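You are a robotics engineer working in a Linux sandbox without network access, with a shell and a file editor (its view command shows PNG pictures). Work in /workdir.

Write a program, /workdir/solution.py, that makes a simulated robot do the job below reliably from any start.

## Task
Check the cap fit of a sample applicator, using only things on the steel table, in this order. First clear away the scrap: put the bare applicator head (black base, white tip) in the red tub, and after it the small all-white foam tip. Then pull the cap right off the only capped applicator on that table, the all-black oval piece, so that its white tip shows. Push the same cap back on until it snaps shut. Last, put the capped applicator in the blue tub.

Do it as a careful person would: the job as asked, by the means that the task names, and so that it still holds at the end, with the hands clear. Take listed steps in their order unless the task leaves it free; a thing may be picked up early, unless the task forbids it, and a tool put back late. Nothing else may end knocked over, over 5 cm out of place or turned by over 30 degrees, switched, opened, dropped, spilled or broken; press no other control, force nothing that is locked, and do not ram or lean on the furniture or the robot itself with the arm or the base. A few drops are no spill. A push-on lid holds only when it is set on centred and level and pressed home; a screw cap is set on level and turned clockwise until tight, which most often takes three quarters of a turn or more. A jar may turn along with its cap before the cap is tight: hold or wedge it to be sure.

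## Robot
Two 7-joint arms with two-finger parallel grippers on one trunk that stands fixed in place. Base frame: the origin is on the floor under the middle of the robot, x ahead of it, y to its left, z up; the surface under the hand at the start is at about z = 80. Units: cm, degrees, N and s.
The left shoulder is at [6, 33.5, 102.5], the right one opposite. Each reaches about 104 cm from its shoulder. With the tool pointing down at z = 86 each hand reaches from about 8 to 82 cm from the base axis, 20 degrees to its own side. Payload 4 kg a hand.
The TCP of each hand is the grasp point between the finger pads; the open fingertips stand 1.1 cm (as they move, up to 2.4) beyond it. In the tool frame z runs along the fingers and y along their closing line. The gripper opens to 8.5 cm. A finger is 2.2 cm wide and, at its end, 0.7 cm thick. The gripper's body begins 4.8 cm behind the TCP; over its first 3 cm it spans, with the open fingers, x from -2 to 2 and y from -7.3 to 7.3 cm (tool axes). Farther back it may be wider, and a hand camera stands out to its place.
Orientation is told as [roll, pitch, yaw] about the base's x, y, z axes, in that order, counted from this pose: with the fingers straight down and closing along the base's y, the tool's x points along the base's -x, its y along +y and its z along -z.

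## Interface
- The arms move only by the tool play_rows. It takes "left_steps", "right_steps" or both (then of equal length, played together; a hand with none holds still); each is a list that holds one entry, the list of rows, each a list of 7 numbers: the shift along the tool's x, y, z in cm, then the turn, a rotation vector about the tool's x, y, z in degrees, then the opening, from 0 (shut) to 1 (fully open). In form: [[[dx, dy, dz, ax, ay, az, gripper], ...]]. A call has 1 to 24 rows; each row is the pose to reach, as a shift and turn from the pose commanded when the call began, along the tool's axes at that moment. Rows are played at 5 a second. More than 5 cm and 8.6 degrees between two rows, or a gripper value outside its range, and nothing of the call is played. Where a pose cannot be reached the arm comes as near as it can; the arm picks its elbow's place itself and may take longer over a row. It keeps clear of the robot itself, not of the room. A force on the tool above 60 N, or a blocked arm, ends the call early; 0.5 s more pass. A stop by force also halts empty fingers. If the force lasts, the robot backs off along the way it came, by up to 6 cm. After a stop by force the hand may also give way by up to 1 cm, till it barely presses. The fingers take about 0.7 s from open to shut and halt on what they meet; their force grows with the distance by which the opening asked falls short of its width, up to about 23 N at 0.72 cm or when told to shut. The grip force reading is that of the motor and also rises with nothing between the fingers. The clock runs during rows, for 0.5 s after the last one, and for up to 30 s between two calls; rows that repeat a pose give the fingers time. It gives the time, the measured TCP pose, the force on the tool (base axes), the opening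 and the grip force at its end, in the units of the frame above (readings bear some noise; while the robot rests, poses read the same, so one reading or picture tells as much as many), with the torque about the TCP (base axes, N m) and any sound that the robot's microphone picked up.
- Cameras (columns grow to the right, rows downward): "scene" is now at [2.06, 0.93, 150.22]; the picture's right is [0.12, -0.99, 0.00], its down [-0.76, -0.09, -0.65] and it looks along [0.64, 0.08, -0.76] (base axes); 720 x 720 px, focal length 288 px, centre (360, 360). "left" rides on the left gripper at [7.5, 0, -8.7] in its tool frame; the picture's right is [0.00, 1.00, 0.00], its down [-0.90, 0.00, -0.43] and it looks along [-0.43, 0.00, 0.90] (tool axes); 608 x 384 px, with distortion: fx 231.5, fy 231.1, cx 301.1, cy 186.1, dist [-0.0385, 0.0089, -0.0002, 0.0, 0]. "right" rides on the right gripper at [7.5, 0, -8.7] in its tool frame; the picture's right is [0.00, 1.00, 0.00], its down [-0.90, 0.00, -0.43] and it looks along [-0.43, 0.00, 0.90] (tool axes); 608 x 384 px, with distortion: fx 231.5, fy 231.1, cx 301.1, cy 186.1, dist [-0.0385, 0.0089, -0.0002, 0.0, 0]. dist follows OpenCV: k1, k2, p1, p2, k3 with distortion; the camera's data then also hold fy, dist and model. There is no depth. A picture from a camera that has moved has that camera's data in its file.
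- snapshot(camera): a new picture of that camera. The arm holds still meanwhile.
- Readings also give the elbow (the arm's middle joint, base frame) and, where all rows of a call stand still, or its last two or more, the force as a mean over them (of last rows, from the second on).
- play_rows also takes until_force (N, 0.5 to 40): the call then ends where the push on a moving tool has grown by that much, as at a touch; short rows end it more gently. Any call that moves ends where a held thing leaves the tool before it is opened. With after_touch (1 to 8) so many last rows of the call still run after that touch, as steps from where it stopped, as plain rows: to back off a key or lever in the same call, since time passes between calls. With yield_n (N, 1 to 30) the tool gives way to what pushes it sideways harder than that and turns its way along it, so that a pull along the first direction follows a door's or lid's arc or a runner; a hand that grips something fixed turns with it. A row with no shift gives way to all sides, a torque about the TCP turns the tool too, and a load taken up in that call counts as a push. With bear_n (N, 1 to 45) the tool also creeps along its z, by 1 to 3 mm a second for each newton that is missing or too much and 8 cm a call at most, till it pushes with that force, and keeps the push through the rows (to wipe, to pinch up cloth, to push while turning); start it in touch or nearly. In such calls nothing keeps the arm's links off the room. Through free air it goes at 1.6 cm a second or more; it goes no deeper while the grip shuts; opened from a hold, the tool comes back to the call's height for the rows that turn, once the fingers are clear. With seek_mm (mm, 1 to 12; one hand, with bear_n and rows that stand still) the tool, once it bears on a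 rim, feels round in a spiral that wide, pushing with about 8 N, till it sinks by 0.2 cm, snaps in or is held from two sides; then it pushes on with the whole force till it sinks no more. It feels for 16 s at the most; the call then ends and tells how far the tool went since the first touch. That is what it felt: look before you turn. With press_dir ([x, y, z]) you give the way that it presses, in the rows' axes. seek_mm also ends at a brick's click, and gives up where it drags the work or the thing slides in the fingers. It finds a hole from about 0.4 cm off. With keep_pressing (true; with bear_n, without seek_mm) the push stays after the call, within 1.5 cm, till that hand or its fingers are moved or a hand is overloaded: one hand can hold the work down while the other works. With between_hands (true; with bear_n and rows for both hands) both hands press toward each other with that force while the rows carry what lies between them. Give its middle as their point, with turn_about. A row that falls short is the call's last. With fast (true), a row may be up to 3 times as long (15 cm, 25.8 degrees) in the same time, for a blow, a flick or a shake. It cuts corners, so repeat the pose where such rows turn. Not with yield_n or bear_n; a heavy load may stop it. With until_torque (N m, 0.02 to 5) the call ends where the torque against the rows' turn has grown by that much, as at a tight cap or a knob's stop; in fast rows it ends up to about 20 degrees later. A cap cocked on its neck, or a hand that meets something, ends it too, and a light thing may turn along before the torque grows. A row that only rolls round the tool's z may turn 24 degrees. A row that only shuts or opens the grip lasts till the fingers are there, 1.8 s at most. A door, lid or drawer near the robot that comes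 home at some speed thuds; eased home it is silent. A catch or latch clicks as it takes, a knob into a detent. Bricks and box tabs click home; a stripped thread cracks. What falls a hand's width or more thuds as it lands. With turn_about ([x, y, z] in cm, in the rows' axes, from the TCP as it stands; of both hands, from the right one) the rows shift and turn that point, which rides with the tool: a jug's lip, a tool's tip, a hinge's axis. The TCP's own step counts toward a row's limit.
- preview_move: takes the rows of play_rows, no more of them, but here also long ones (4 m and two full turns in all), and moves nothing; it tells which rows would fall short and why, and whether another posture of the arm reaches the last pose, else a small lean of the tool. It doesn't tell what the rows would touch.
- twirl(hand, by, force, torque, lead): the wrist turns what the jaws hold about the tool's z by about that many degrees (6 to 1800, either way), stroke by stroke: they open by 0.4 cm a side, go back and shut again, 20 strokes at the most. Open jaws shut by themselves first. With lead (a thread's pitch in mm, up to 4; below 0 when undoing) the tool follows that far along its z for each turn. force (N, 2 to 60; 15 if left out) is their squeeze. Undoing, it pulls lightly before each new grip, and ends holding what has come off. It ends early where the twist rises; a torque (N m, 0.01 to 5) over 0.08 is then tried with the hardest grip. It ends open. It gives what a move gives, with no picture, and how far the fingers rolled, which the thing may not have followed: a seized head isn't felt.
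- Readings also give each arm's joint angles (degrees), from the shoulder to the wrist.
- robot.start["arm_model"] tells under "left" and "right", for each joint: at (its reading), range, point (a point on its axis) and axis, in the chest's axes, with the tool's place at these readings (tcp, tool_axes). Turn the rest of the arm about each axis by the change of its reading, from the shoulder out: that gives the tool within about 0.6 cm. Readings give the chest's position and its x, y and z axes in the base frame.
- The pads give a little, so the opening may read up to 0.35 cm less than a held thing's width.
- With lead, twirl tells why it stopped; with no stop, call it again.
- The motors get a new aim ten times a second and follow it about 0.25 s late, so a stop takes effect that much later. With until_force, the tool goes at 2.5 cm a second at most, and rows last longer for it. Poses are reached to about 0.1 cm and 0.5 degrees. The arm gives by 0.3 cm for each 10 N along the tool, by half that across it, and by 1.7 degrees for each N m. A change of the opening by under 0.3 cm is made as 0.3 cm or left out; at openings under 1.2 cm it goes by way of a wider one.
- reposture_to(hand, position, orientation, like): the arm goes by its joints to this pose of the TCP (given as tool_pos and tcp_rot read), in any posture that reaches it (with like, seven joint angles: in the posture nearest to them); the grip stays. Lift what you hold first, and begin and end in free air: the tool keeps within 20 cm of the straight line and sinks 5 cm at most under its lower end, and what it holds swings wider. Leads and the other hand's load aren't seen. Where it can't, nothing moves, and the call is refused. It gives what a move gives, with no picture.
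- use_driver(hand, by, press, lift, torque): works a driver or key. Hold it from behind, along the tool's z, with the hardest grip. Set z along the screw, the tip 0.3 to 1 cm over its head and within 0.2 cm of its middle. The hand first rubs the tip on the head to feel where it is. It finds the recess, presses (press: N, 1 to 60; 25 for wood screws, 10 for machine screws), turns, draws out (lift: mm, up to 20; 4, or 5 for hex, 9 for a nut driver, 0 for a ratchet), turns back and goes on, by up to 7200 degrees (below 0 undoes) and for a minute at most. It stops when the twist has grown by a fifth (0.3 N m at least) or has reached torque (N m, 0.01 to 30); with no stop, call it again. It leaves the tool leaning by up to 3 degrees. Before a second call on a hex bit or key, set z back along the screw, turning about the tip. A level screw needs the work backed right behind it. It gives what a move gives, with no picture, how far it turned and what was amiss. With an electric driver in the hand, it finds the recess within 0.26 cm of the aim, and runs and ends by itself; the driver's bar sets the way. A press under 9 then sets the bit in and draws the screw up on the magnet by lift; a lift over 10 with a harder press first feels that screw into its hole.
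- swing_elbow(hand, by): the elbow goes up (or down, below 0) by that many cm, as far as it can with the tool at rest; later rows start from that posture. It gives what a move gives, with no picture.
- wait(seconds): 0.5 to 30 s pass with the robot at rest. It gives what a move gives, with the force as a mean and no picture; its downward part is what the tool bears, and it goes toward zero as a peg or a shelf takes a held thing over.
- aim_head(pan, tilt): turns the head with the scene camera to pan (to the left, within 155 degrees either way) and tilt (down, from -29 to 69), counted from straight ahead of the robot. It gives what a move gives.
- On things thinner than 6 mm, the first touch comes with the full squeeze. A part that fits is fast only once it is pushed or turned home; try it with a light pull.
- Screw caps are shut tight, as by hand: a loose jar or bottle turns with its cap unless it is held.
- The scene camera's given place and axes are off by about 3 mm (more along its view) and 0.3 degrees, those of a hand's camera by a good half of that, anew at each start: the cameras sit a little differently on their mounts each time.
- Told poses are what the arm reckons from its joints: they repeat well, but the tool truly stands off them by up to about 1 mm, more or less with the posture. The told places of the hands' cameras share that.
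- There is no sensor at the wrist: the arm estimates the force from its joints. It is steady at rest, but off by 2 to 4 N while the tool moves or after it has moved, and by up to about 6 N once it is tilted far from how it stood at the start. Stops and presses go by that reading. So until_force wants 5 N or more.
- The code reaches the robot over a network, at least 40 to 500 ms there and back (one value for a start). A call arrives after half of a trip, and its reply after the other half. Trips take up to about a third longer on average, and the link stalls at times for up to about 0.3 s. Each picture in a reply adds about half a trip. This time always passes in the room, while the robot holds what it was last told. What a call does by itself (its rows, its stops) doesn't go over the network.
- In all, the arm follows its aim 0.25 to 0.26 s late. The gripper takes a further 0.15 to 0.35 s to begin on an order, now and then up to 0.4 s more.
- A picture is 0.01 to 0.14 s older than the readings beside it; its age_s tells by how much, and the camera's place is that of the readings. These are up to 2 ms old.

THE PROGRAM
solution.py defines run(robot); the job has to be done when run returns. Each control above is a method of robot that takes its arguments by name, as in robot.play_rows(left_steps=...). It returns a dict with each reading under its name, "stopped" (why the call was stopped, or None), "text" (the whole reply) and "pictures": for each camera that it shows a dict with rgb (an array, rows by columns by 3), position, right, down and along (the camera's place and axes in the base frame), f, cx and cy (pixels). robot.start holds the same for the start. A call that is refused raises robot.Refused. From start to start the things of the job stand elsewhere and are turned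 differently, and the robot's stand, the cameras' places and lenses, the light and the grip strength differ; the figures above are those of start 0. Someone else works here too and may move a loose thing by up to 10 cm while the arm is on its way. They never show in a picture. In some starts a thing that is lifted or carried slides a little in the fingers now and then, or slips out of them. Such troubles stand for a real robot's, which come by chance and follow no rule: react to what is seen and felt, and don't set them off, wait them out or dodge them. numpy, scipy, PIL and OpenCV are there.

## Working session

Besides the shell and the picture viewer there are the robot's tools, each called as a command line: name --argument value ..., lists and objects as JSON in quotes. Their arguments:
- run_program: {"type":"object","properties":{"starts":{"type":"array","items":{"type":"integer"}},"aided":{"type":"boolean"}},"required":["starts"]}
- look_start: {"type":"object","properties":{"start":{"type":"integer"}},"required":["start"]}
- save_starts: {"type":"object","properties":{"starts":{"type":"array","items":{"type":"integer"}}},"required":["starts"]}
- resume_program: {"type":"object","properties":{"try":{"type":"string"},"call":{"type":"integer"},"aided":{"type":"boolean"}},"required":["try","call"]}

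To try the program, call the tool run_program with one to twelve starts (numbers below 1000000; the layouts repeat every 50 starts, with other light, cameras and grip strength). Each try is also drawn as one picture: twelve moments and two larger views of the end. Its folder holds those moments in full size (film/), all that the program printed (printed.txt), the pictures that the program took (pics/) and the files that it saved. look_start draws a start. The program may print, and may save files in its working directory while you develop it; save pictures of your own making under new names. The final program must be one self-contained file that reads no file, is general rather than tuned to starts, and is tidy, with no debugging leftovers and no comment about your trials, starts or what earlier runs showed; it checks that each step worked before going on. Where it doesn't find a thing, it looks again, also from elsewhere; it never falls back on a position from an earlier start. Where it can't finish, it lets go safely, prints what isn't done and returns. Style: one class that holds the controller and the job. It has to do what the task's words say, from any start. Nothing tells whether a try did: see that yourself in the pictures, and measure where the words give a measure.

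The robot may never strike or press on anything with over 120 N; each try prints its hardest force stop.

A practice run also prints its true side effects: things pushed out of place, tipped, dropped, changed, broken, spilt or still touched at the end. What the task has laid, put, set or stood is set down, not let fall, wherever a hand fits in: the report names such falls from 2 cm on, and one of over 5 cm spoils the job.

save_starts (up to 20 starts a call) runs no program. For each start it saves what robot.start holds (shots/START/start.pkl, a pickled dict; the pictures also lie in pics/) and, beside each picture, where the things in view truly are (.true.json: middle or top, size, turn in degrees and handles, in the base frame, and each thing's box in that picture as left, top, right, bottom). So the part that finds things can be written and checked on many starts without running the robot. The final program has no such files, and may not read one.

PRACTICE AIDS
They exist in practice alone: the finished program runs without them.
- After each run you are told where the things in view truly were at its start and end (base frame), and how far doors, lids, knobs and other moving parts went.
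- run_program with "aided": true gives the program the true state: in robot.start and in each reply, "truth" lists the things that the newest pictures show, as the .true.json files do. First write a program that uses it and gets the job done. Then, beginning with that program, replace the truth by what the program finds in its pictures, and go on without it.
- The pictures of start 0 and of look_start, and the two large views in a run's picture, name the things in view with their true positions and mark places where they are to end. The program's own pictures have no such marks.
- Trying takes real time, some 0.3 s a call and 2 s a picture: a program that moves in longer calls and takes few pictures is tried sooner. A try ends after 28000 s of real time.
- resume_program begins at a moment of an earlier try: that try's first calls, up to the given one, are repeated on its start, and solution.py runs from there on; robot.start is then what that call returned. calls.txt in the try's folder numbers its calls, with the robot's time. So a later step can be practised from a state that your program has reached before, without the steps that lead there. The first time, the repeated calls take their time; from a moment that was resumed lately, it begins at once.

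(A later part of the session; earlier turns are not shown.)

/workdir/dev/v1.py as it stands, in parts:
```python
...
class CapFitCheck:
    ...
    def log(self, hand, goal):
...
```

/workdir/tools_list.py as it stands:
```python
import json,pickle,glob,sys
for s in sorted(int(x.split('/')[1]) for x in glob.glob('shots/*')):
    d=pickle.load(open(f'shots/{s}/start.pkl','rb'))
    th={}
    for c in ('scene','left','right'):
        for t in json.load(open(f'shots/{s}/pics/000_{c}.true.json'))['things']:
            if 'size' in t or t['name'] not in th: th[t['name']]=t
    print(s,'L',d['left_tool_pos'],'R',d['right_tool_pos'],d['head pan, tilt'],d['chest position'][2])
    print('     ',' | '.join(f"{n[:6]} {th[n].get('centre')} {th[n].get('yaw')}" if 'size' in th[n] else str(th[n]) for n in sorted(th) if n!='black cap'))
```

```bash
cd /workdir && cat runs/009_start16/printed.txt | cut -c1-250 | head -64; python3 tools_list.py | cut -c1-200
```

```text
   predicted left [42.0, -19.0, 46.0, 110.0, 13.0, 83.0, -89.0] margin 34
4.7 l [45.18, 8.51, 111.63] [0.2, -0.2, 155.6] w 8.5 g 0.0 F [-0.8, -0.6, 0.0] q [37, 21, 8, 68, -3, 92, -5] ez 141.79   
9.3 l [35.75, 26.85, 109.61] [0.1, -0.2, -90.1] w 8.5 g 0.1 F [-0.2, -0.6, 1.0] q [46, -2, 33, 99, 1, 83, -103] ez 144.5   
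10.9 l [27.94, 42.04, 107.97] [0.0, -0.3, -90.1] w 8.5 g 0.0 F [-0.6, 0.0, 0.4] q [41, -19, 46, 110, 13, 83, -89] ez 142.5   
   predicted right [-53.0, -10.0, -24.0, 108.0, -4.0, 81.0, 120.0] margin 36
15.6 r [27.95, -42.01, 108.02] [0.0, 0.0, -90.1] w 8.5 g 0.0 F [0.5, 0.6, -0.5] q [-52, -10, -23, 108, -4, 81, 120] ez 143.81   
  look 1 scene parked
   predicted left [45.0, 45.0, 36.0, 69.0, -25.0, 74.0, -101.0] margin 49
21.2 l [57.05, 5.83, 91.94] [-0.2, 0.2, -90.0] w 4.52 g 0.0 F [-0.1, 0.6, 0.0] q [45, 45, 34, 68, -24, 74, -102] ez 132.0   
  look 2 left hover head
   pick cost 0.4 left head
22.5 l [57.0, 5.57, 86.14] [0.2, -0.1, -90.1] w 4.52 g 0.1 F [-1.0, 0.2, 2.4] q [45, 48, 32, 74, -26, 65, -100] ez 130.32   
  look 3 left near head
24.1 l [57.08, 5.76, 82.35] [0.3, -0.1, -90.0] w 4.52 g 0.0 F [-0.5, 0.2, 1.1] q [45, 51, 33, 76, -29, 61, -98] ez 128.7   
25.5 l [57.06, 5.72, 82.38] [0.3, -0.1, -90.0] w 3.08 g 31.0 F [-0.4, 0.2, 0.7] q [45, 51, 33, 76, -29, 61, -98] ez 128.7   
  look 4 left closed head
27.2 l [57.0, 5.7, 91.03] [0.0, -0.1, -90.0] w 3.08 g 30.5 F [0.0, 0.0, 0.3] q [45, 45, 35, 70, -25, 72, -101] ez 131.8  [applica in l [-0.9, 0.0, 1.6] y-1.0 t99]  
  look 5 left lifted head
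   predicted left [55.0, 47.0, 35.0, 64.0, -26.0, 76.0, -114.0] margin 52
29.5 l [52.0, -4.96, 91.99] [0.0, -0.1, -90.0] w 3.08 g 31.1 F [-0.4, 0.2, 0.4] q [55, 47, 34, 64, -25, 76, -114] ez 130.81  [applica in l [-0.9, -0.0, 1.7] y-1.0 t99]  
  look 6 left over red
   put cost 0.4 left head
33.6 l [52.01, -4.99, 83.55] [0.0, -0.1, -90.0] w 3.08 g 30.9 F [0.0, 0.1, 0.6] q [55, 52, 32, 70, -28, 65, -112] ez 128.0  [applica in l [-0.9, -0.0, 1.7] y-1.0 t99]  
34.8 l [52.01, -4.99, 83.55] [0.0, -0.1, -90.0] w 4.06 g 0.1 F [0.0, 0.1, 0.6] q [55, 52, 32, 70, -28, 65, -112] ez 128.0   
36.4 l [51.99, -5.03, 93.05] [0.0, -0.1, -90.0] w 4.06 g 0.0 F [-1.2, -1.3, 0.8] q [55, 47, 35, 62, -26, 78, -114] ez 130.9   
  look 7 left done head
   predicted left [51.0, -22.0, 49.0, 110.0, 17.0, 85.0, -95.0] margin 32
41.4 l [27.81, 41.88, 108.07] [0.0, 0.1, -90.0] w 4.1 g 0.0 F [0.2, -0.5, 1.1] q [50, -22, 48, 110, 17, 85, -95] ez 141.6   
   predicted right [15.0, 59.0, -44.0, 44.0, 37.0, 87.0, -44.0] margin 42
47.6 r [45.39, -22.06, 100.11] [-0.1, 0.1, -180.0] w 4.25 g 0.1 F [-0.3, 0.7, 0.3] q [-22, 25, -54, 95, 21, 71, -36] ez 140.92   
50.5 r [62.97, -1.94, 92.09] [-0.1, 0.0, -180.0] w 4.25 g 0.0 F [-1.4, -1.5, 0.5] q [16, 58, -40, 44, 34, 86, -43] ez 124.99   
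  look 8 right hover foam
   pick cost 3.9 right foam
52.8 r [62.96, -1.94, 85.97] [-0.1, 0.0, -180.0] w 4.25 g 0.0 F [-0.4, -1.2, -0.5] q [15, 61, -40, 50, 36, 78, -45] ez 123.0   
  look 9 right near foam
54.4 r [63.0, -2.09, 82.45] [-0.1, 0.0, -180.0] w 4.25 g 0.1 F [-0.1, 0.4, 1.0] q [14, 63, -39, 53, 36, 74, -46] ez 121.81   
56.2 r [62.96, -2.04, 82.49] [0.2, 0.0, 180.0] w 1.87 g 30.6 F [-0.4, 0.8, 0.4] q [15, 63, -39, 53, 36, 74, -46] ez 121.8   
  look 10 right closed foam
TROUBLE missed
  look 11 left trouble
  look 12 right trouble
58.2 r [62.93, -1.97, 91.0] [0.2, 0.0, -180.0] w 1.87 g 30.7 F [0.1, 1.2, 0.7] q [16, 59, -39, 45, 33, 84, -43] ez 124.79   
   predicted right [-51.0, -10.0, -23.0, 108.0, -4.0, 81.0, 120.0] margin 36
62.9 r [28.17, -42.14, 107.92] [0.1, 0.1, -147.4] w 1.87 g 31.4 F [0.3, -0.4, 1.6] q [-59, -11, -29, 108, -5, 81, 64] ez 143.8   
65.1 r [28.2, -42.15, 107.89] [0.0, 0.0, -90.0] w 1.87 g 30.8 F [1.0, -0.7, 0.3] q [-48, -10, -20, 108, -3, 81, 118] ez 143.89   
  look 13 scene trouble
   predicted right [-130.0, -24.0, -83.0, 130.0, -29.0, 56.0, -115.0] margin 30
70.8 r [28.18, -41.99, 107.91] [0.0, -0.1, 114.7] w 3.47 g 0.1 F [1.6, -1.5, 0.9] q [-79, -13, -43, 108, -9, 82, -27] ez 143.3  thud, thud, thud, thud 
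75.2 r [28.12, -41.98, 92.09] [0.1, 0.2, 0.2] w 3.47 g 0.0 F [0.6, -1.5, 0.7] q [-132, -32, -78, 130, -35, 62, -105] ez 138.01   
  look 14 right hover foam
   MOVED foam
TROUBLE out of reach
  look 15 left trouble
  look 16 right trouble
   predicted right [-48.0, -10.0, -20.0, 108.0, -3.0, 81.0, 119.0] margin 34
80.3 r [27.98, -42.0, 107.97] [-0.2, 0.0, 122.8] w 3.47 g 0.1 F [-0.1, -0.6, 0.6] q [-75, -13, -40, 108, -9, 82, -20] ez 143.42   
84.7 r [28.05, -41.97, 108.01] [0.0, 0.0, -90.1] w 3.47 g 0.0 F [-0.4, 0.0, 0.5] q [-48, -10, -21, 108, -4, 81, 119] ez 143.81   
  look 17 scene trouble
TROUBLE out of reach
  look 18 left trouble
  look 19 right trouble
  look 20 scene trouble
   predicted right [-1.0, 42.0, -35.0, 77.0, 24.0, 69.0, 54.0] margin 51
90.6 r [56.95, -16.32, 92.01] [0.1, 0.0, -90.0] w 4.49 g 0.1 F [-1.7, -0.4, 0.5] q [0, 41, -32, 78, 22, 68, 55] ez 134.51   
0 L [41.75, 19.21, 113.6] R [42.57, -17.47, 111.82] [7.0, 49.8] 102.47
      applic [57.0, 9.8, 80.7] 0.0 | capped [57.0, -10.2, 80.9] 0.0 | reject [81.6, 12.8, 82.5] 57.0 | sample [73.4, -13.9, 82.5] 38.0 | spare  [63.0, 3.0, 80.6] 0.0
1 L [42.52, 17.56, 106.96] R [41.41, -19.99, 116.68] [-1.2, 33.6] 102.46
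      applic [62.0, 9.8, 80.7] 0.0 | capped [62.0, -10.2, 80.9] 0.0 | reject [78.1, 6.6, 82.5] -101.0 | sample [74.7, -24.0, 82.5] -134.0 | spare  [68.0, 3.0, 80.6] 0.0
2 L [44.12, 12.92, 113.3] R [40.08, -22.53, 114.39] [-2.8, 30.6] 102.49
      applic [67.0, 4.8, 80.7] 0.0 | capped [67.0, -15.2, 80.9] 0.0 | reject [91.3, 4.6, 82.5] 21.0 | sample [72.4, -31.1, 82.5] -27.0 | spare  [73.0, -2.0, 80.6] 0.0
3 L [43.39, 15.11, 112.37] R [42.15, -18.38, 106.93] [-7.1, 50.9] 102.47
      applic [62.0, 9.8, 80.7] 0.0 | capped [62.0, -10.2, 80.9] 0.0 | reject [84.1, 14.8, 82.5] -18.0 | sample [61.9, -23.8, 82.5] -138.0 | spare  [68.0, 3.0, 80.6] 0.0
4 L [42.14, 18.44, 109.76] R [41.01, -20.77, 109.11] [-7.5, 40.1] 102.48
      applic [62.0, 9.8, 80.7] 0.0 | capped [62.0, -10.2, 80.9] 0.0 | reject [82.6, 14.6, 82.5] -89.0 | sample [78.3, -8.3, 82.5] -114.0 | spare  [68.0, 3.0, 80.6] 0.0
5 L [44.78, 10.32, 108.2] R [40.68, -21.37, 112.73] [-7.2, 53.8] 102.47
      applic [62.0, 4.8, 80.7] 0.0 | capped [62.0, -15.2, 80.9] 0.0 | reject [80.3, -10.7, 82.5] -100.0 | sample [66.9, -29.4, 82.5] 172.0 | spare  [68.0, -2.0, 80.6] 0.0
6 L [45.34, -7.64, 104.11] R [30.33, -45.04, 113.43] [-52.9, 52.2] 102.49
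      applic [54.3, -33.4, 80.7] -45.0 | capped [40.2, -47.5, 80.9] -45.0 | reject [72.9, -47.6, 82.5] -117.0 | sample [38.1, -66.1, 82.5] -68.0 | spare  [53.7, -42.4, 80.6] -45.0 | {'name': 'spray bo
7 L [37.33, -4.7, 107.97] R [40.52, -58.82, 109.68] [-52.6, 36.3] 102.49
      applic [54.3, -33.3, 80.7] -45.0 | capped [40.2, -47.5, 80.9] -45.0 | ink pa [48.1, -90.5, 80.8] -45.0 | reject [66.5, -49.6, 82.5] 65.0 | sample [34.2, -62.0, 82.5] 162.0 | spare  [53.7, -42.4,
8 L [40.81, 21.23, 113.51] R [41.35, -19.98, 112.36] [-6.2, 40.6] 102.48
      applic [57.0, 14.8, 80.7] 0.0 | capped [57.0, -5.2, 80.9] 0.0 | reject [76.5, 5.3, 82.5] 20.0 | sample [77.5, -18.2, 82.5] 100.0 | spare  [63.0, 8.0, 80.6] 0.0
9 L [42.77, 16.9, 114.73] R [42.68, -17.1, 109.58] [-9.3, 37.2] 102.48
      applic [67.0, 4.8, 80.7] 0.0 | capped [67.0, -15.2, 80.9] 0.0 | reject [93.5, 8.7, 82.5] -89.0 | sample [84.9, -24.8, 82.5] -64.0 | spare  [73.0, -2.0, 80.6] 0.0
10 L [41.56, 19.66, 111.92] R [35.33, -13.02, 115.97] [-2.5, 35.5] 102.5
      applic [62.0, 9.8, 80.7] 0.0 | capped [62.0, -10.2, 80.9] 0.0 | reject [81.2, 5.1, 82.5] -158.0 | sample [78.3, -17.5, 82.5] 172.0 | spare  [68.0, 3.0, 80.6] 0.0
11 L [37.44, -3.72, 110.79] R [38.14, -57.76, 110.86] [-27.7, 38.2] 102.48
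      applic [54.3, -33.4, 80.7] -45.0 | capped [40.2, -47.5, 80.9] -45.0 | reject [68.5, -43.5, 82.5] -132.0 | sample [49.7, -58.2, 82.5] 136.0 | spare  [53.7, -42.4, 80.6] -45.0 | spray  [64.8, -69.
12 L [41.62, 19.5, 113.53] R [43.54, -14.8, 111.1] [6.3, 36.1] 102.47
      applic [57.0, 14.8, 80.7] 0.0 | capped [57.0, -5.2, 80.9] 0.0 | reject [81.8, 19.8, 82.5] -9.0 | sample [60.4, -19.7, 82.5] 20.0 | spare  [63.0, 8.0, 80.6] 0.0
13 L [41.84, 19.03, 107.46] R [40.96, -20.93, 111.59] [-11.4, 43.7] 102.48
      applic [67.0, 9.8, 80.7] 0.0 | capped [67.0, -10.2, 80.9] 0.0 | reject [92.4, 8.1, 82.5] 11.0 | sample [85.5, -12.5, 82.5] 32.0 | spare  [73.0, 3.0, 80.6] 0.0
14 L [37.2, -5.51, 116.61] R [39.6, -45.52, 114.38] [-49.5, 37.9] 102.48
      applic [54.3, -33.3, 80.7] -45.0 | capped [40.2, -47.5, 80.9] -45.0 | reject [60.0, -54.1, 82.5] 113.0 | sample [38.9, -66.6, 82.5] 143.0 | spare  [53.7, -42.4, 80.6] -45.0 | spray  [64.8, -69.0
15 L [54.25, -3.48, 107.79] R [43.49, -45.18, 107.57] [-44.7, 33.6] 102.47
      applic [57.9, -36.9, 80.7] -45.0 | capped [43.7, -51.0, 80.9] -45.0 | reject [73.3, -52.3, 82.5] -62.0 | sample [48.0, -68.8, 82.5] -52.0 | spare  [57.3, -46.0, 80.6] -45.0 | spray  [68.3, -72.5
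16 L [45.16, 8.54, 111.66] R [40.47, -21.96, 115.4] [-18.3, 48.6] 102.46
      applic [57.0, 4.8, 80.7] 0.0 | capped [57.0, -15.2, 80.9] 0.0 | reject [51.9, -5.9, 82.5] 176.0 | sample [75.3, -24.6, 82.5] -158.0 | spare  [63.0, -2.0, 80.6] 0.0
17 L [42.63, 17.34, 115.18] R [43.93, -13.58, 108.17] [-2.6, 43.9] 102.48
      applic [62.0, 9.8, 80.7] 0.0 | capped [62.0, -10.2, 80.9] 0.0 | reject [78.2, 8.6, 82.5] 86.0 | sample [72.8, -10.1, 82.5] -92.0 | spare  [68.0, 3.0, 80.6] 0.0
18 L [40.54, 21.71, 108.97] R [42.44, -17.62, 115.6] [-11.6, 55.5] 102.48
      applic [62.0, 9.8, 80.7] 0.0 | capped [62.0, -10.2, 80.9] 0.0 | reject [86.7, 12.2, 82.5] 178.0 | sample [79.4, -18.6, 82.5] 135.0 | spare  [68.0, 3.0, 80.6] 0.0
19 L [43.9, 13.88, 114.07] R [42.47, -17.58, 109.83] [-17.5, 46.7] 102.48
      applic [62.0, 4.8, 80.7] 0.0 | capped [62.0, -15.2, 80.9] 0.0 | reject [78.9, 8.6, 82.5] 176.0 | sample [84.3, -13.3, 82.5] 97.0 | spare  [68.0, -2.0, 80.6] 0.0
20 L [43.84, 13.82, 112.91] R [39.34, -23.84, 112.1] [-9.1, 42.9] 102.48
      applic [57.0, 4.8, 80.7] 0.0 | capped [57.0, -15.2, 80.9] 0.0 | reject [67.7, 9.3, 82.5] 3.0 | sample [70.8, -29.8, 82.5] -30.0 | spare  [63.0, -2.0, 80.6] 0.0
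21 L [36.17, 10.34, 115.2] R [46.49, -28.14, 107.76] [-14.3, 47.0] 102.48
      applic [57.0, 4.8, 80.7] 0.0 | capped [57.0, -15.2, 80.9] 0.0 | reject [77.7, 1.0, 82.5] 164.0 | sample [69.3, -20.9, 82.5] 143.0 | spare  [63.0, -2.0, 80.6] 0.0
22 L [36.09, 10.62, 116.19] R [48.26, -24.87, 107.5] [-10.1, 46.3] 102.47
      applic [62.0, 9.8, 80.7] 0.0 | capped [62.0, -10.2, 80.9] 0.0 | reject [80.4, 11.4, 82.5] 164.0 | sample [62.2, -24.5, 82.5] -45.0 | spare  [68.0, 3.0, 80.6] 0.0
23 L [43.22, 15.66, 111.02] R [40.71, -21.35, 109.35] [0.8, 33.2] 102.49
      applic [67.0, 4.8, 80.7] 0.0 | capped [67.0, -15.2, 80.9] 0.0 | reject [90.5, 5.2, 82.5] 53.0 | sample [80.0, -20.8, 82.5] 144.0 | spare  [73.0, -2.0, 80.6] 0.0
24 L [43.91, 13.78, 114.01] R [42.06, -18.52, 109.2] [-1.4, 36.8] 102.48
      applic [62.0, 4.8, 80.7] 0.0 | capped [62.0, -15.2, 80.9] 0.0 | reject [82.0, 2.7, 82.5] -172.0 | sample [80.7, -13.3, 82.5] -20.0 | spare  [68.0, -2.0, 80.6] 0.0
25 L [35.94, 11.06, 116.35] R [49.5, -22.49, 106.24] [-15.7, 40.7] 102.47
      applic [57.0, 9.8, 80.7] 0.0 | capped [57.0, -10.2, 80.9] 0.0 | reject [72.5, 3.1, 82.5] -98.0 | sample [58.2, -24.0, 82.5] -18.0 | spare  [63.0, 3.0, 80.6] 0.0 | {'name': 'spray bottle trigger'
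26 L [41.09, 20.6, 115.8] R [48.22, -25.08, 106.35] [9.1, 49.9] 102.46
      applic [62.0, 4.8, 80.7] 0.0 | capped [62.0, -15.2, 80.9] 0.0 | reject [84.3, 10.3, 82.5] 174.0 | sample [82.1, -7.2, 82.5] 6.0 | spare  [68.0, -2.0, 80.6] 0.0
27 L [49.26, 22.88, 106.79] R [43.18, -15.91, 106.11] [-7.7, 49.1] 102.48
      applic [62.0, 9.8, 80.7] 0.0 | capped [62.0, -10.2, 80.9] 0.0 | reject [82.0, 9.6, 82.5] 125.0 | sample [69.5, -22.4, 82.5] 0.0 | spare  [68.0, 3.0, 80.6] 0.0
28 L [44.27, 12.41, 111.51] R [40.16, -22.38, 109.97] [-2.3, 46.8] 102.5
      applic [62.0, 4.8, 80.7] 0.0 | capped [62.0, -15.2, 80.9] 0.0 | reject [83.6, -5.7, 82.5] -93.0 | sample [70.8, -21.3, 82.5] -89.0 | spare  [68.0, -2.0, 80.6] 0.0
29 L [42.71, 16.98, 107.44] R [43.1, -16.15, 110.02] [-7.6, 35.8] 102.47
      applic [57.0, 14.8, 80.7] 0.0 | capped [57.0, -5.2, 80.9] 0.0 | reject [80.3, 14.3, 82.5] 167.0 | sample [76.9, -11.9, 82.5] 96.0 | spare  [63.0, 8.0, 80.6] 0.0
30 L [35.03, 13.66, 116.52] R [48.2, -25.01, 107.89] [-3.0, 49.9] 102.48
      applic [62.0, 9.8, 80.7] 0.0 | capped [62.0, -10.2, 80.9] 0.0 | reject [77.4, 9.8, 82.5] -97.0 | sample [76.6, -10.9, 82.5] 28.0 | spare  [68.0, 3.0, 80.6] 0.0
31 L [54.25, -2.39, 107.58] R [41.89, -46.6, 111.84] [-42.7, 36.4] 102.48
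      applic [54.3, -33.4, 80.7] -45.0 | capped [40.2, -47.5, 80.9] -45.0 | reject [74.8, -49.8, 82.5] 64.0 | sample [52.8, -59.3, 82.5] 10.0 | spare  [53.7, -42.4, 80.6] -45.0 | spray  [64.8, -69.0, 
32 L [41.73, 19.31, 113.31] R [40.41, -21.98, 115.85] [3.9, 46.7] 102.48
      applic [62.0, 9.8, 80.7] 0.0 | capped [62.0, -10.2, 80.9] 0.0 | reject [86.0, 13.0, 82.5] -49.0 | sample [64.1, -25.2, 82.5] 166.0 | spare  [68.0, 3.0, 80.6] 0.0
33 L [45.87, -2.89, 117.09] R [39.54, -48.63, 116.17] [-47.0, 33.5] 102.47
      applic [54.3, -33.4, 80.7] -45.0 | capped [40.2, -47.5, 80.9] -45.0 | reject [63.6, -51.5, 82.5] 133.0 | sample [44.9, -70.1, 82.5] 88.0 | spare  [53.7, -42.4, 80.6] -45.0 | spray  [64.8, -69.0,
34 L [37.11, -6.15, 114.5] R [39.98, -61.87, 107.46] [-42.3, 38.7] 102.47
      applic [54.3, -33.4, 80.7] -45.0 | capped [40.2, -47.5, 80.9] -45.0 | ink pa [48.1, -90.5, 80.8] -45.0 | reject [70.5, -50.0, 82.5] 143.0 | sample [47.6, -66.4, 82.5] -140.0 | spare  [53.7, -42.
35 L [43.6, 14.59, 110.21] R [42.78, -16.86, 106.46] [-0.9, 52.4] 102.47
      applic [57.0, 9.8, 80.7] 0.0 | capped [57.0, -10.2, 80.9] 0.0 | reject [81.5, 6.6, 82.5] -8.0 | sample [62.0, -23.9, 82.5] 150.0 | spare  [63.0, 3.0, 80.6] 0.0
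36 L [43.35, 15.24, 111.91] R [42.91, -16.54, 110.52] [-14.4, 38.1] 102.46
      applic [62.0, 9.8, 80.7] 0.0 | capped [62.0, -10.2, 80.9] 0.0 | reject [82.4, 1.6, 82.5] -81.0 | sample [79.7, -26.2, 82.5] -157.0 | spare  [68.0, 3.0, 80.6] 0.0
37 L [35.18, 13.36, 117.01] R [41.54, -19.8, 110.36] [-1.9, 34.5] 102.47
      applic [62.0, 9.8, 80.7] 0.0 | capped [62.0, -10.2, 80.9] 0.0 | reject [87.6, 13.7, 82.5] 95.0 | sample [76.2, -22.8, 82.5] 167.0 | spare  [68.0, 3.0, 80.6] 0.0
38 L [36.18, 10.33, 114.44] R [42.04, -18.64, 109.54] [0.4, 35.0] 102.48
      applic [57.0, 9.8, 80.7] 0.0 | capped [57.0, -10.2, 80.9] 0.0 | reject [77.9, 12.9, 82.5] 13.0 | sample [67.2, -24.7, 82.5] 98.0 | spare  [63.0, 3.0, 80.6] 0.0
39 L [42.46, 17.77, 110.18] R [40.9, -21.08, 113.51] [-14.5, 51.8] 102.47
      applic [62.0, 9.8, 80.7] 0.0 | capped [62.0, -10.2, 80.9] 0.0 | reject [81.4, 2.2, 82.5] -85.0 | sample [71.9, -20.5, 82.5] 6.0 | spare  [68.0, 3.0, 80.6] 0.0
40 L [43.67, 14.29, 112.07] R [41.77, -19.22, 111.69] [-2.0, 49.0] 102.49
      applic [62.0, 9.8, 80.7] 0.0 | capped [62.0, -10.2, 80.9] 0.0 | reject [88.7, 15.2, 82.5] 0.0 | sample [74.0, -14.6, 82.5] 43.0 | spare  [68.0, 3.0, 80.6] 0.0
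41 L [43.57, 14.58, 106.7] R [48.43, -24.66, 106.75] [-12.7, 48.1] 102.49
      applic [62.0, 4.8, 80.7] 0.0 | capped [62.0, -15.2, 80.9] 0.0 | reject [76.5, 8.7, 82.5] 82.0 | sample [79.8, -28.3, 82.5] -124.0 | spare  [68.0, -2.0, 80.6] 0.0
42 L [43.38, 15.45, 114.36] R [43.41, -15.16, 106.51] [-11.1, 53.6] 102.48
      applic [57.0, 9.8, 80.7] 0.0 | capped [57.0, -10.2, 80.9] 0.0 | reject [83.2, 13.2, 82.5] 64.0 | sample [72.3, -18.4, 82.5] 125.0 | spare  [63.0, 3.0, 80.6] 0.0
43 L [37.44, -4.2, 112.11] R [40.27, -48.03, 113.45] [-40.0, 42.3] 102.48
      applic [57.9, -36.9, 80.7] -45.0 | capped [43.7, -51.0, 80.9] -45.0 | reject [77.1, -52.3, 82.5] -129.0 | sample [48.3, -68.5, 82.5] -33.0 | spare  [57.3, -46.0, 80.6] -45.0 | spray  [68.3, -72.
44 L [37.43, -3.99, 104.1] R [33.89, -46.9, 115.44] [-37.9, 45.6] 102.47
      applic [54.3, -33.3, 80.7] -45.0 | capped [40.2, -47.5, 80.9] -45.0 | reject [69.9, -47.6, 82.5] -11.0 | sample [54.3, -59.2, 82.5] 19.0 | spare  [53.7, -42.4, 80.6] -45.0 | {'name': 'spray bott
45 L [43.73, 14.16, 112.31] R [48.2, -25.13, 107.25] [-11.6, 38.9] 102.48
      applic [62.0, 9.8, 80.7] 0.0 | capped [62.0, -10.2, 80.9] 0.0 | reject [81.0, 12.9, 82.5] 124.0 | sample [69.1, -26.9, 82.5] 164.0 | spare  [68.0, 3.0, 80.6] 0.0
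46 L [45.45, -6.75, 112.07] R [38.85, -58.27, 110.4] [-42.6, 38.3] 102.48
      applic [54.3, -33.4, 80.7] -45.0 | capped [40.2, -47.5, 80.9] -45.0 | reject [63.1, -51.9, 82.5] 160.0 | sample [47.0, -67.6, 82.5] -37.0 | spare  [53.7, -42.4, 80.6] -45.0 | spray  [64.8, -69.0
47 L [42.58, 17.46, 111.18] R [41.65, -19.45, 116.17] [-5.1, 55.4] 102.48
      applic [57.0, 14.8, 80.7] 0.0 | capped [57.0, -5.2, 80.9] 0.0 | reject [80.8, 13.3, 82.5] 125.0 | sample [71.5, -19.3, 82.5] -8.0 | spare  [63.0, 8.0, 80.6] 0.0
48 L [42.9, 16.62, 109.45] R [41.43, -19.87, 111.41] [-3.4, 33.1] 102.47
      applic [67.0, 4.8, 80.7] 0.0 | capped [67.0, -15.2, 80.9] 0.0 | reject [91.7, 10.6, 82.5] -6.0 | sample [79.5, -27.4, 82.5] -62.0 | spare  [73.0, -2.0, 80.6] 0.0
49 L [44.32, 12.33, 110.85] R [40.79, -21.16, 114.35] [-7.5, 37.1] 102.48
      applic [62.0, 9.8, 80.7] 0.0 | capped [62.0, -10.2, 80.9] 0.0 | reject [80.4, -5.5, 82.5] 94.0 | sample [80.6, -22.8, 82.5] -25.0 | spare  [68.0, 3.0, 80.6] 0.0
```

```bash
cd /workdir && cat dev/mont.py; ls runs/009_start0/pics | head -80; grep -n "look" runs/009_start0/printed.txt | head -40; ls runs/009_start9/pics | wc -l
```

```text
import sys,cv2,numpy as np
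# usage: mont.py out cols scale x0,y0,x1,y1|- gamma files...
out,cols,sc,box,gam=sys.argv[1],int(sys.argv[2]),float(sys.argv[3]),sys.argv[4],float(sys.argv[5])
ims=[]
for f in sys.argv[6:]:
    im=cv2.imread(f)
    if box!='-':
        x0,y0,x1,y1=map(int,box.split(',')); im=im[y0:y1,x0:x1]
    im=cv2.resize(im,None,fx=sc,fy=sc,interpolation=cv2.INTER_CUBIC if sc>1 else cv2.INTER_AREA)
    im=(255*(im/255.)**gam).astype(np.uint8)
    p=f.split('/'); cv2.putText(im,(p[1][:14]+' ' if len(p)>2 else '')+p[-1][:-4],(3,14),0,0.45,(0,255,255),1)
    ims.append(im)
H=max(i.shape[0] for i in ims);W=max(i.shape[1] for i in ims)
ims=[np.pad(i,((0,H-i.shape[0]),(0,W-i.shape[1]),(0,0))) for i in ims]
while len(ims)%cols: ims.append(ims[0]*0)
cv2.imwrite(out,np.vstack([np.hstack(ims[i:i+cols]) for i in range(0,len(ims),cols)]))
000_left.json
000_left.png
000_right.json
000_right.png
000_scene.json
000_scene.png
008_scene.json
008_scene.png
011_left.json
011_left.png
013_left.json
013_left.png
017_left.json
017_left.png
019_left.json
019_left.png
023_left.json
023_left.png
028_left.json
028_left.png
032_left.json
032_left.png
034_left.json
034_left.png
038_left.json
038_left.png
040_left.json
040_left.png
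044_left.json
044_left.png
045_right.json
045_right.png
8:  look 1 scene parked
11:  look 2 left hover head
14:  look 3 left near head
17:  look 4 left closed head
19:  look 5 left lifted head
23:  look 6 left over red
28:  look 7 left done head
32:  look 8 left hover foam
35:  look 9 left near foam
38:  look 10 left closed foam
40:  look 11 left lifted foam
45:  look 12 left trouble
46:  look 13 right trouble
82
```

View /workdir/start0/pics/000_scene.png

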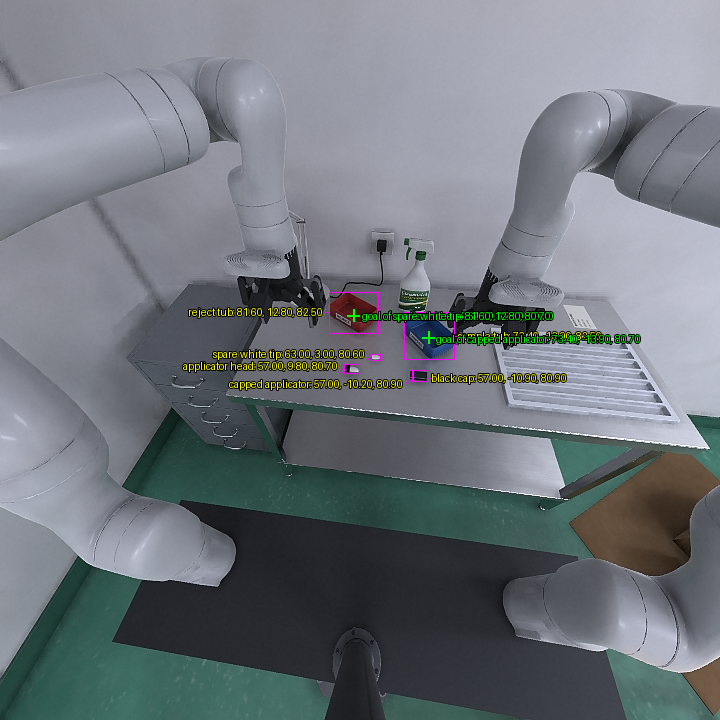

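```bash
cd /workdir && P=runs/009_start0/pics; python3 dev/mont.py view/a.png 2 1 - 1 $P/011_left.png $P/013_left.png $P/017_left.png $P/019_left.png $P/023_left.png $P/028_left.png $P/032_left.png $P/034_left.png
```

```text
(no output)
```

View /workdir/view/a.png

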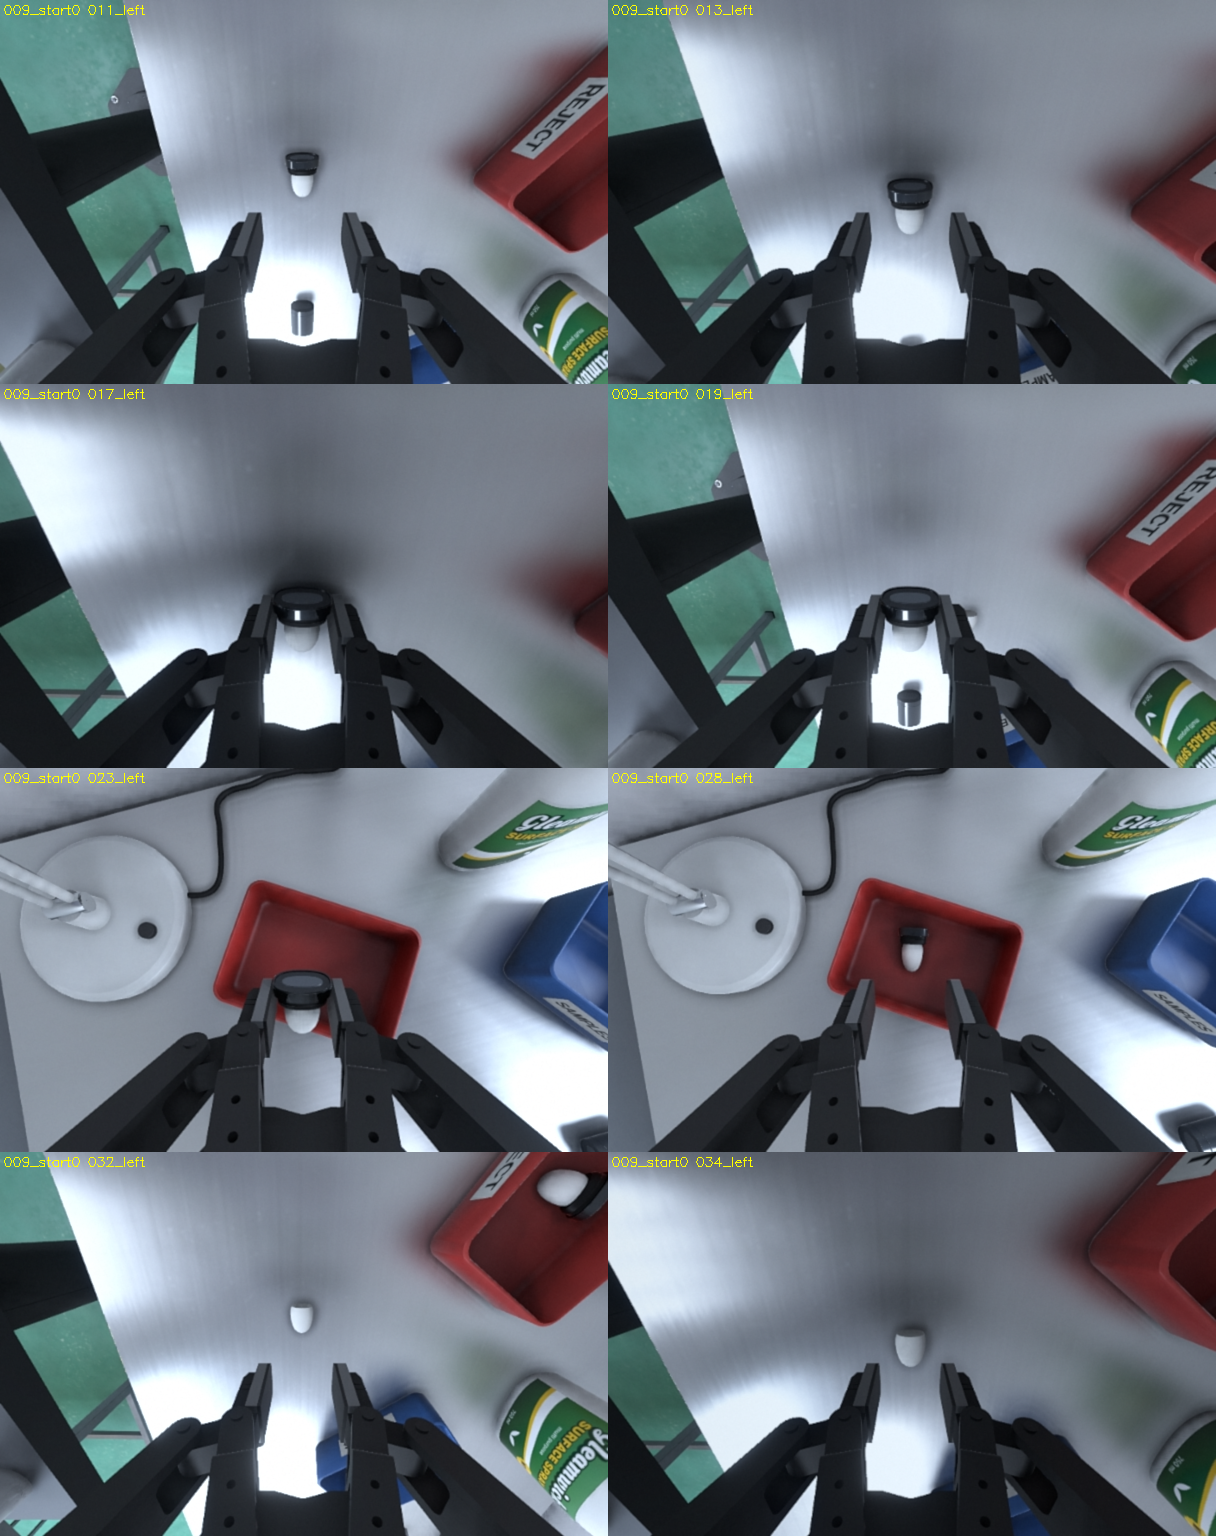

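```bash
cd /workdir && python3 - <<'E'
import pickle,glob
L=pickle.load(open('runs/009_start9/log.pkl','rb'))
fs=sorted(glob.glob('runs/009_start9/pics/*.png'))[3:]
for f,l in zip(fs,L): print(f.split('/')[-1],l[0],l[1])
E
sed -n 80,130p runs/009_start9/printed.txt | cut -c1-330
```

```text
008_scene.png parked scene
011_left.png hover head left
013_left.png near head left
016_left.png closed head left
019_left.png lifted head left
023_left.png over red left
028_left.png done head left
031_left.png hover foam left
033_left.png near foam left
036_left.png closed foam left
037_left.png trouble left
038_right.png trouble right
044_scene.png trouble scene
048_left.png hover foam left
050_left.png near foam left
054_left.png closed foam left
055_left.png trouble left
056_right.png trouble right
061_scene.png trouble scene
064_left.png hover foam left
065_left.png trouble left
066_right.png trouble right
069_scene.png trouble scene
071_right.png hover capped right
074_right.png near capped right
077_right.png closed capped right
079_right.png lifted capped right
089_left.png standoff left
090_right.png standoff right
093_left.png pinched left
094_right.png pinched right
098_left.png open left
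099_right.png open right
101_left.png align left
102_right.png align right
109_right.png pushed right
120_right.png over blue right
125_right.png done capped right
106.1 r [66.98, -16.25, 82.47] [0.0, 0.0, -90.0] w 4.52 g 0.1 F [-2.3, 1.7, -0.7] q [9, 56, -16, 59, 14, 66, 67] ez 125.81   
107.5 r [67.02, -16.24, 82.44] [0.0, 0.0, -90.0] w 3.08 g 34.3 F [-1.6, 0.9, 0.5] q [9, 57, -16, 59, 14, 66, 67] ez 125.81   
  look 26 right closed capped
109.5 r [67.0, -16.33, 91.07] [0.3, 0.1, -90.0] w 3.08 g 33.7 F [-0.7, 2.1, -0.4] q [9, 52, -16, 52, 13, 77, 68] ez 128.68  [capped  in r [1.0, -0.0, 1.5] y0.0 t90] [black c in r [0.3, -0.0, 1.5] y0.0 t90]  
  look 27 right lifted capped
   work cost 4.2
   predicted right [-16.0, 64.0, -40.0, 52.0, -10.0, 75.0, 97.0] margin 42
112.1 r [67.22, -13.55, 91.58] [0.0, 44.9, -79.9] w 3.08 g 34.4 F [-2.1, 2.5, -0.9] q [-16, 64, -40, 52, -10, 75, 97] ez 121.49  [capped  in r [1.1, -0.0, 1.5] y11.0 t135] [black c in r [0.3, 0.0, 1.4] y11.0 t135]  
113.5 r [67.14, -13.55, 85.61] [0.0, 45.0, -80.0] w 3.08 g 33.9 F [-0.4, 2.3, 1.5] q [-16, 68, -39, 55, -9, 70, 101] ez 118.69  [capped  in r [1.0, -0.0, 1.5] y11.0 t135] [black c in r [0.3, -0.0, 1.5] y11.0 t135]  
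   predicted left [159.0, -64.0, 104.0, 77.0, 32.0, 46.0, 133.0] margin 16
118.2 l [28.02, 42.08, 108.04] [-23.1, 0.1, 136.3] w 3.56 g 0.1 F [-0.6, 0.9, 1.3] q [-11, -25, -4, 122, 14, 65, 46] ez 140.68  [capped  in r [1.0, -0.0, 1.5] y11.0 t135] [black c in r [0.4, -0.0, 1.6] y11.0 t135]  
122.8 l [32.36, 37.01, 106.62] [-45.0, 0.4, 9.9] w 3.56 g 0.1 F [-1.4, 0.3, 1.2] q [81, -65, 63, 112, 18, 78, 147] ez 120.6  [capped  in r [1.1, -0.0, 1.5] y11.0 t135] [black c in r [0.4, -0.0, 1.5] y11.0 t135]  
127.1 l [64.93, -0.44, 96.58] [-45.0, 0.1, 10.2] w 3.56 g 0.1 F [-0.9, 1.1, 0.6] q [158, -64, 103, 77, 34, 47, 132] ez 121.11  [capped  in r [1.1, -0.0, 1.6] y11.0 t135] [black c in r [0.4, -0.0, 1.6] y11.0 t135]  
129.5 l [65.91, -7.07, 90.15] [-45.1, -0.1, 9.9] w 3.56 g 0.2 F [-2.1, 1.3, 2.0] q [168, -70, 109, 74, 37, 40, 130] ez 117.61  [capped  in r [1.1, -0.0, 1.6] y11.0 t135] [black c in r [0.4, -0.0, 1.6] y11.0 t135]  
  look 28 left standoff
  look 29 right standoff
131.0 l [66.5, -8.92, 88.17] [-45.1, -0.1, 9.9] w 3.56 g 0.1 F [-0.8, 2.0, 0.3] q [170, -72, 110, 71, 38, 39, 130] ez 116.12  [capped  in r [1.0, -0.1, 1.5] y11.0 t135] [black c in r [0.4, -0.0, 1.6] y11.0 t135]  
132.9 l [66.47, -8.97, 88.15] [-45.1, -0.1, 10.0] w 1.84 g 34.0 F [-0.8, 3.0, 0.3] q [170, -72, 110, 71, 38, 39, 130] ez 116.08  [capped  in r [1.1, -0.1, 1.5] y11.0 t135] [black c in r [0.3, -0.0, 1.5] y11.0 t135]  
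  look 30 left pinched
  look 31 right pinched
135.2 l [66.29, -7.94, 89.18] [-45.0, -0.1, 10.0] w 1.84 g 33.5 F [-1.8, 1.7, -1.1] q [169, -71, 110, 72, 38, 40, 130] ez 116.8  [capped  in l [0.1, -0.0, 4.1] y11.0 t135] [capped  in r [2.4, 0.0, 1.5] y11.0 t135] [black c in r [0.4, -0.0, 1.6] y11.0 t135] pop 
137.0 l [65.61, -4.1, 93.09] [-45.0, -0.1, 10.0] w 1.84 g 34.0 F [-0.4, 0.0, 1.5] q [164, -68, 106, 75, 36, 43, 130] ez 119.1  [capped  in l [0.1, 0.0, 4.0] y11.0 t135] [black c in r [0.4, -0.0, 1.6] y11.0 t135]  
  look 32 left open
  look 33 right open
138.5 l [65.92, -5.91, 91.36] [-45.0, -0.1, 10.0] w 1.84 g 34.0 F [-2.2, 1.8, 1.8] q [166, -69, 108, 74, 36, 41, 131] ez 118.29  [capped  in l [0.1, 0.0, 4.0] y11.0 t135] [capped  in r [5.5, -0.0, 1.4] y11.0 t135] [black c in r [0.4, -0.0, 1.6] y11.0 t135]  
  look 34 left align
  look 35 right align
141.2 l [66.39, -8.75, 88.3] [-45.0, -0.1, 10.0] w 1.84 g 34.0 F [-1.9, 1.1, 1.5] q [170, -72, 110, 72, 38, 39, 130] ez 116.32  [capped  in l [0.1, -0.1, 4.0] y11.0 t135] [capped  in r [1.3, -0.0, 1.5] y11.0 t135] [black c in l [0.1, 0.0, 4.9] y11.0 t135] [black c in r [0.4, -0.0, 1.5] y11.0 t135]  
143.0 l [66.59, -9.25, 87.92] [-45.1, -0.1, 10.0] w 1.84 g 33.5 F [-3.6, 5.8, 6.6] q [171, -72, 110, 71, 38, 39, 130] ez 115.79  [capped  in l [0.1, -0.0, 4.0] y11.0 t135] [capped  in r [1.2, 0.0, 1.5] y11.0 t135] [black c in l [0.2, -0.0, 4.9] y11.0 t135] [black c in r [0.3, -0.1, 1.5] y11.0 t135]  
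144.4 l [66.67, -9.57, 87.65] [-45.1, -0.1, 10.0] w 1.84 g 33.9 F [-4.8, 9.1, 9.1] q [171, -73, 110, 70, 39, 38, 130] ez 115.6  [capped  in l [0.1, -0.0, 4.0] y11.0 t135] [capped  in r [1.2, 0.1, 1.5] y11.0 t135] [black c in l [0.2, 0.0, 4.9] y10.0 t134] [black c in r [0.3, -0.0, 1.5] y10.0 t134]  
145.4 l [66.71, -9.78, 87.49] [-45.1, -0.2, 10.0] w 1.84 g 33.8 F [-5.4, 10.3, 11.0] q [172, -73, 110, 70, 39, 38, 130] ez 115.5  [capped  in l [0.1, 0.0, 4.1] y11.0 t135] [capped  in r [1.1, 0.0, 1.6] y11.0 t135] [black c in l [0.1, -0.0, 4.8] y10.0 t134] [black c in r [0.4, 0.0, 1.5] y10.0 t134]  
146.4 l [66.75, -9.94, 87.37] [-45.2, -0.1, 10.0] w 1.84 g 33.7 F [-6.0, 11.7, 12.0] q [172, -73, 110, 70, 39, 38, 130] ez 115.3  [capped  in l [0.2, 0.0, 4.1] y11.0 t135] [capped  in r [1.0, -0.0, 1.5] y11.0 t135] [black c in l [0.1, 0.0, 4.8] y10.0 t134] [black c in r [0.3, -0.0, 1.5] y10.0 t134] snap 
  look 36 right pushed
147.7 l [66.67, -10.42, 86.64] [-45.2, 0.0, 10.0] w 3.53 g 0.0 F [-3.0, 1.6, 1.0] q [172, -74, 111, 70, 39, 38, 130] ez 114.92  [capped  in r [1.1, -0.1, 1.5] y11.0 t135] [black c in r [0.4, -0.0, 1.5] y11.0 t135]  
149.7 l [65.18, -2.0, 95.19] [-45.2, -0.1, 10.1] w 3.53 g 0.0 F [-0.8, 1.4, 0.5] q [160, -66, 104, 76, 35, 45, 131] ez 120.41  [capped  in r [1.1, -0.0, 1.6] y11.0 t135] [black c in r [0.4, -0.0, 1.6] y11.0 t135]  
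   predicted left [-45.0, -10.0, -18.0, 109.0, -3.0, 81.0, -62.0] margin 32
154.4 l [28.15, 42.03, 108.23] [-41.1, 0.0, 31.4] w 3.53 g 0.1 F [-2.3, 1.1, 1.5] q [59, -62, 54, 116, 17, 77, 138] ez 122.9  [capped  in r [1.1, -0.0, 1.6] y11.0 t135] [black c in r [0.4, -0.0, 1.6] y11.0 t135]  
159.0 l [28.16, 42.08, 108.19] [-17.2, 0.0, 171.5] w 3.53 g 0.0 F [-1.3, 0.1, 2.5] q [-24, -14, -17, 114, 13, 76, 13] ez 143.2  [capped  in r [1.1, -0.0, 1.6] y11.0 t135] [black c in r [0.4, -0.0, 1.6] y11.0 t135]  
162.6 l [28.14, 42.06, 108.2] [-0.1, 0.1, -90.1] w 3.53 g 0.1 F [-0.9, 2.3, 1.8] q [-40, -10, -14, 108, -2, 81, -64] ez 143.9  [capped  in r [1.1, -0.0, 1.6] y11.0 t135] [black c in r [0.4, -0.0, 1.6] y11.0 t135]  
163.6 r [67.14, -13.57, 91.56] [-0.1, 45.1, -80.1] w 3.08 g 33.5 F [-2.4, 2.7, -3.2] q [-16, 64, -40, 52, -10, 75, 97] ez 121.5  [capped  in r [1.1, -0.0, 1.5] y11.0 t135] [black c in r [0.3, -0.0, 1.5] y11.0 t135]  
   predicted right [7.0, 55.0, 7.0, 45.0, -12.0, 61.0, 16.0] margin 38
168.6 r [79.14, -23.54, 91.99] [0.0, 20.1, -164.7] w 3.08 g 34.3 F [-2.0, 0.1, -0.9] q [8, 51, 6, 53, -10, 56, 14] ez 128.9  [capped  in r [1.0, 0.1, 1.5] y-74.0 t110] [black c in r [0.3, -0.0, 1.5] y-74.0 t110]  
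169.4 r [81.56, -25.36, 92.15] [0.0, 20.2, -164.6] w 3.08 g 33.8 F [-2.5, 2.1, -0.2] q [6, 55, 6, 45, -10, 61, 15] ez 126.6  [capped  in r [1.0, 0.0, 1.5] y-74.0 t110] [black c in r [0.3, 0.1, 1.6] y-74.0 t110]  
  look 37 right over blue
   put cost 5.7 right capped
173.8 r [84.57, -24.94, 83.45] [0.1, 20.1, -165.2] w 3.08 g 34.0 F [0.3, 1.7, 2.0] q [6, 65, 6, 40, -11, 56, 15] ez 120.5  [capped  in r [1.0, 0.0, 1.5] y-75.0 t110] [black c in r [0.4, -0.0, 1.5] y-75.0 t110]  
175.0 r [84.57, -24.94, 83.47] [-0.1, 19.7, -165.3] w 4.09 g 0.1 F [0.1, 1.6, 1.2] q [6, 65, 6, 39, -11, 57, 14] ez 120.1   
176.8 r [81.16, -25.83, 92.96] [-0.1, 19.6, -165.3] w 4.09 g 0.0 F [-2.0, 0.8, -0.9] q [6, 54, 6, 45, -10, 62, 15] ez 127.0   
  look 38 right done capped
   predicted right [4.0, -11.0, 21.0, 110.0, 4.0, 81.0, 106.0] margin 35
181.6 r [27.95, -41.83, 107.85] [0.1, 14.8, -146.3] w 4.09 g 0.0 F [-1.1, 0.3, 0.1] q [-6, -18, 24, 115, -6, 74, 65] ez 142.7   
```

```bash
cd /workdir && P=runs/009_start9/pics; python3 dev/mont.py view/a.png 3 2.2 200,90,400,290 0.7 $P/071_right.png $P/074_right.png $P/077_right.png $P/079_right.png $P/090_right.png $P/089_left.png $P/094_right.png $P/093_left.png $P/099_right.png $P/098_left.png $P/102_right.png $P/101_left.png
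```

```text
(no output)
```

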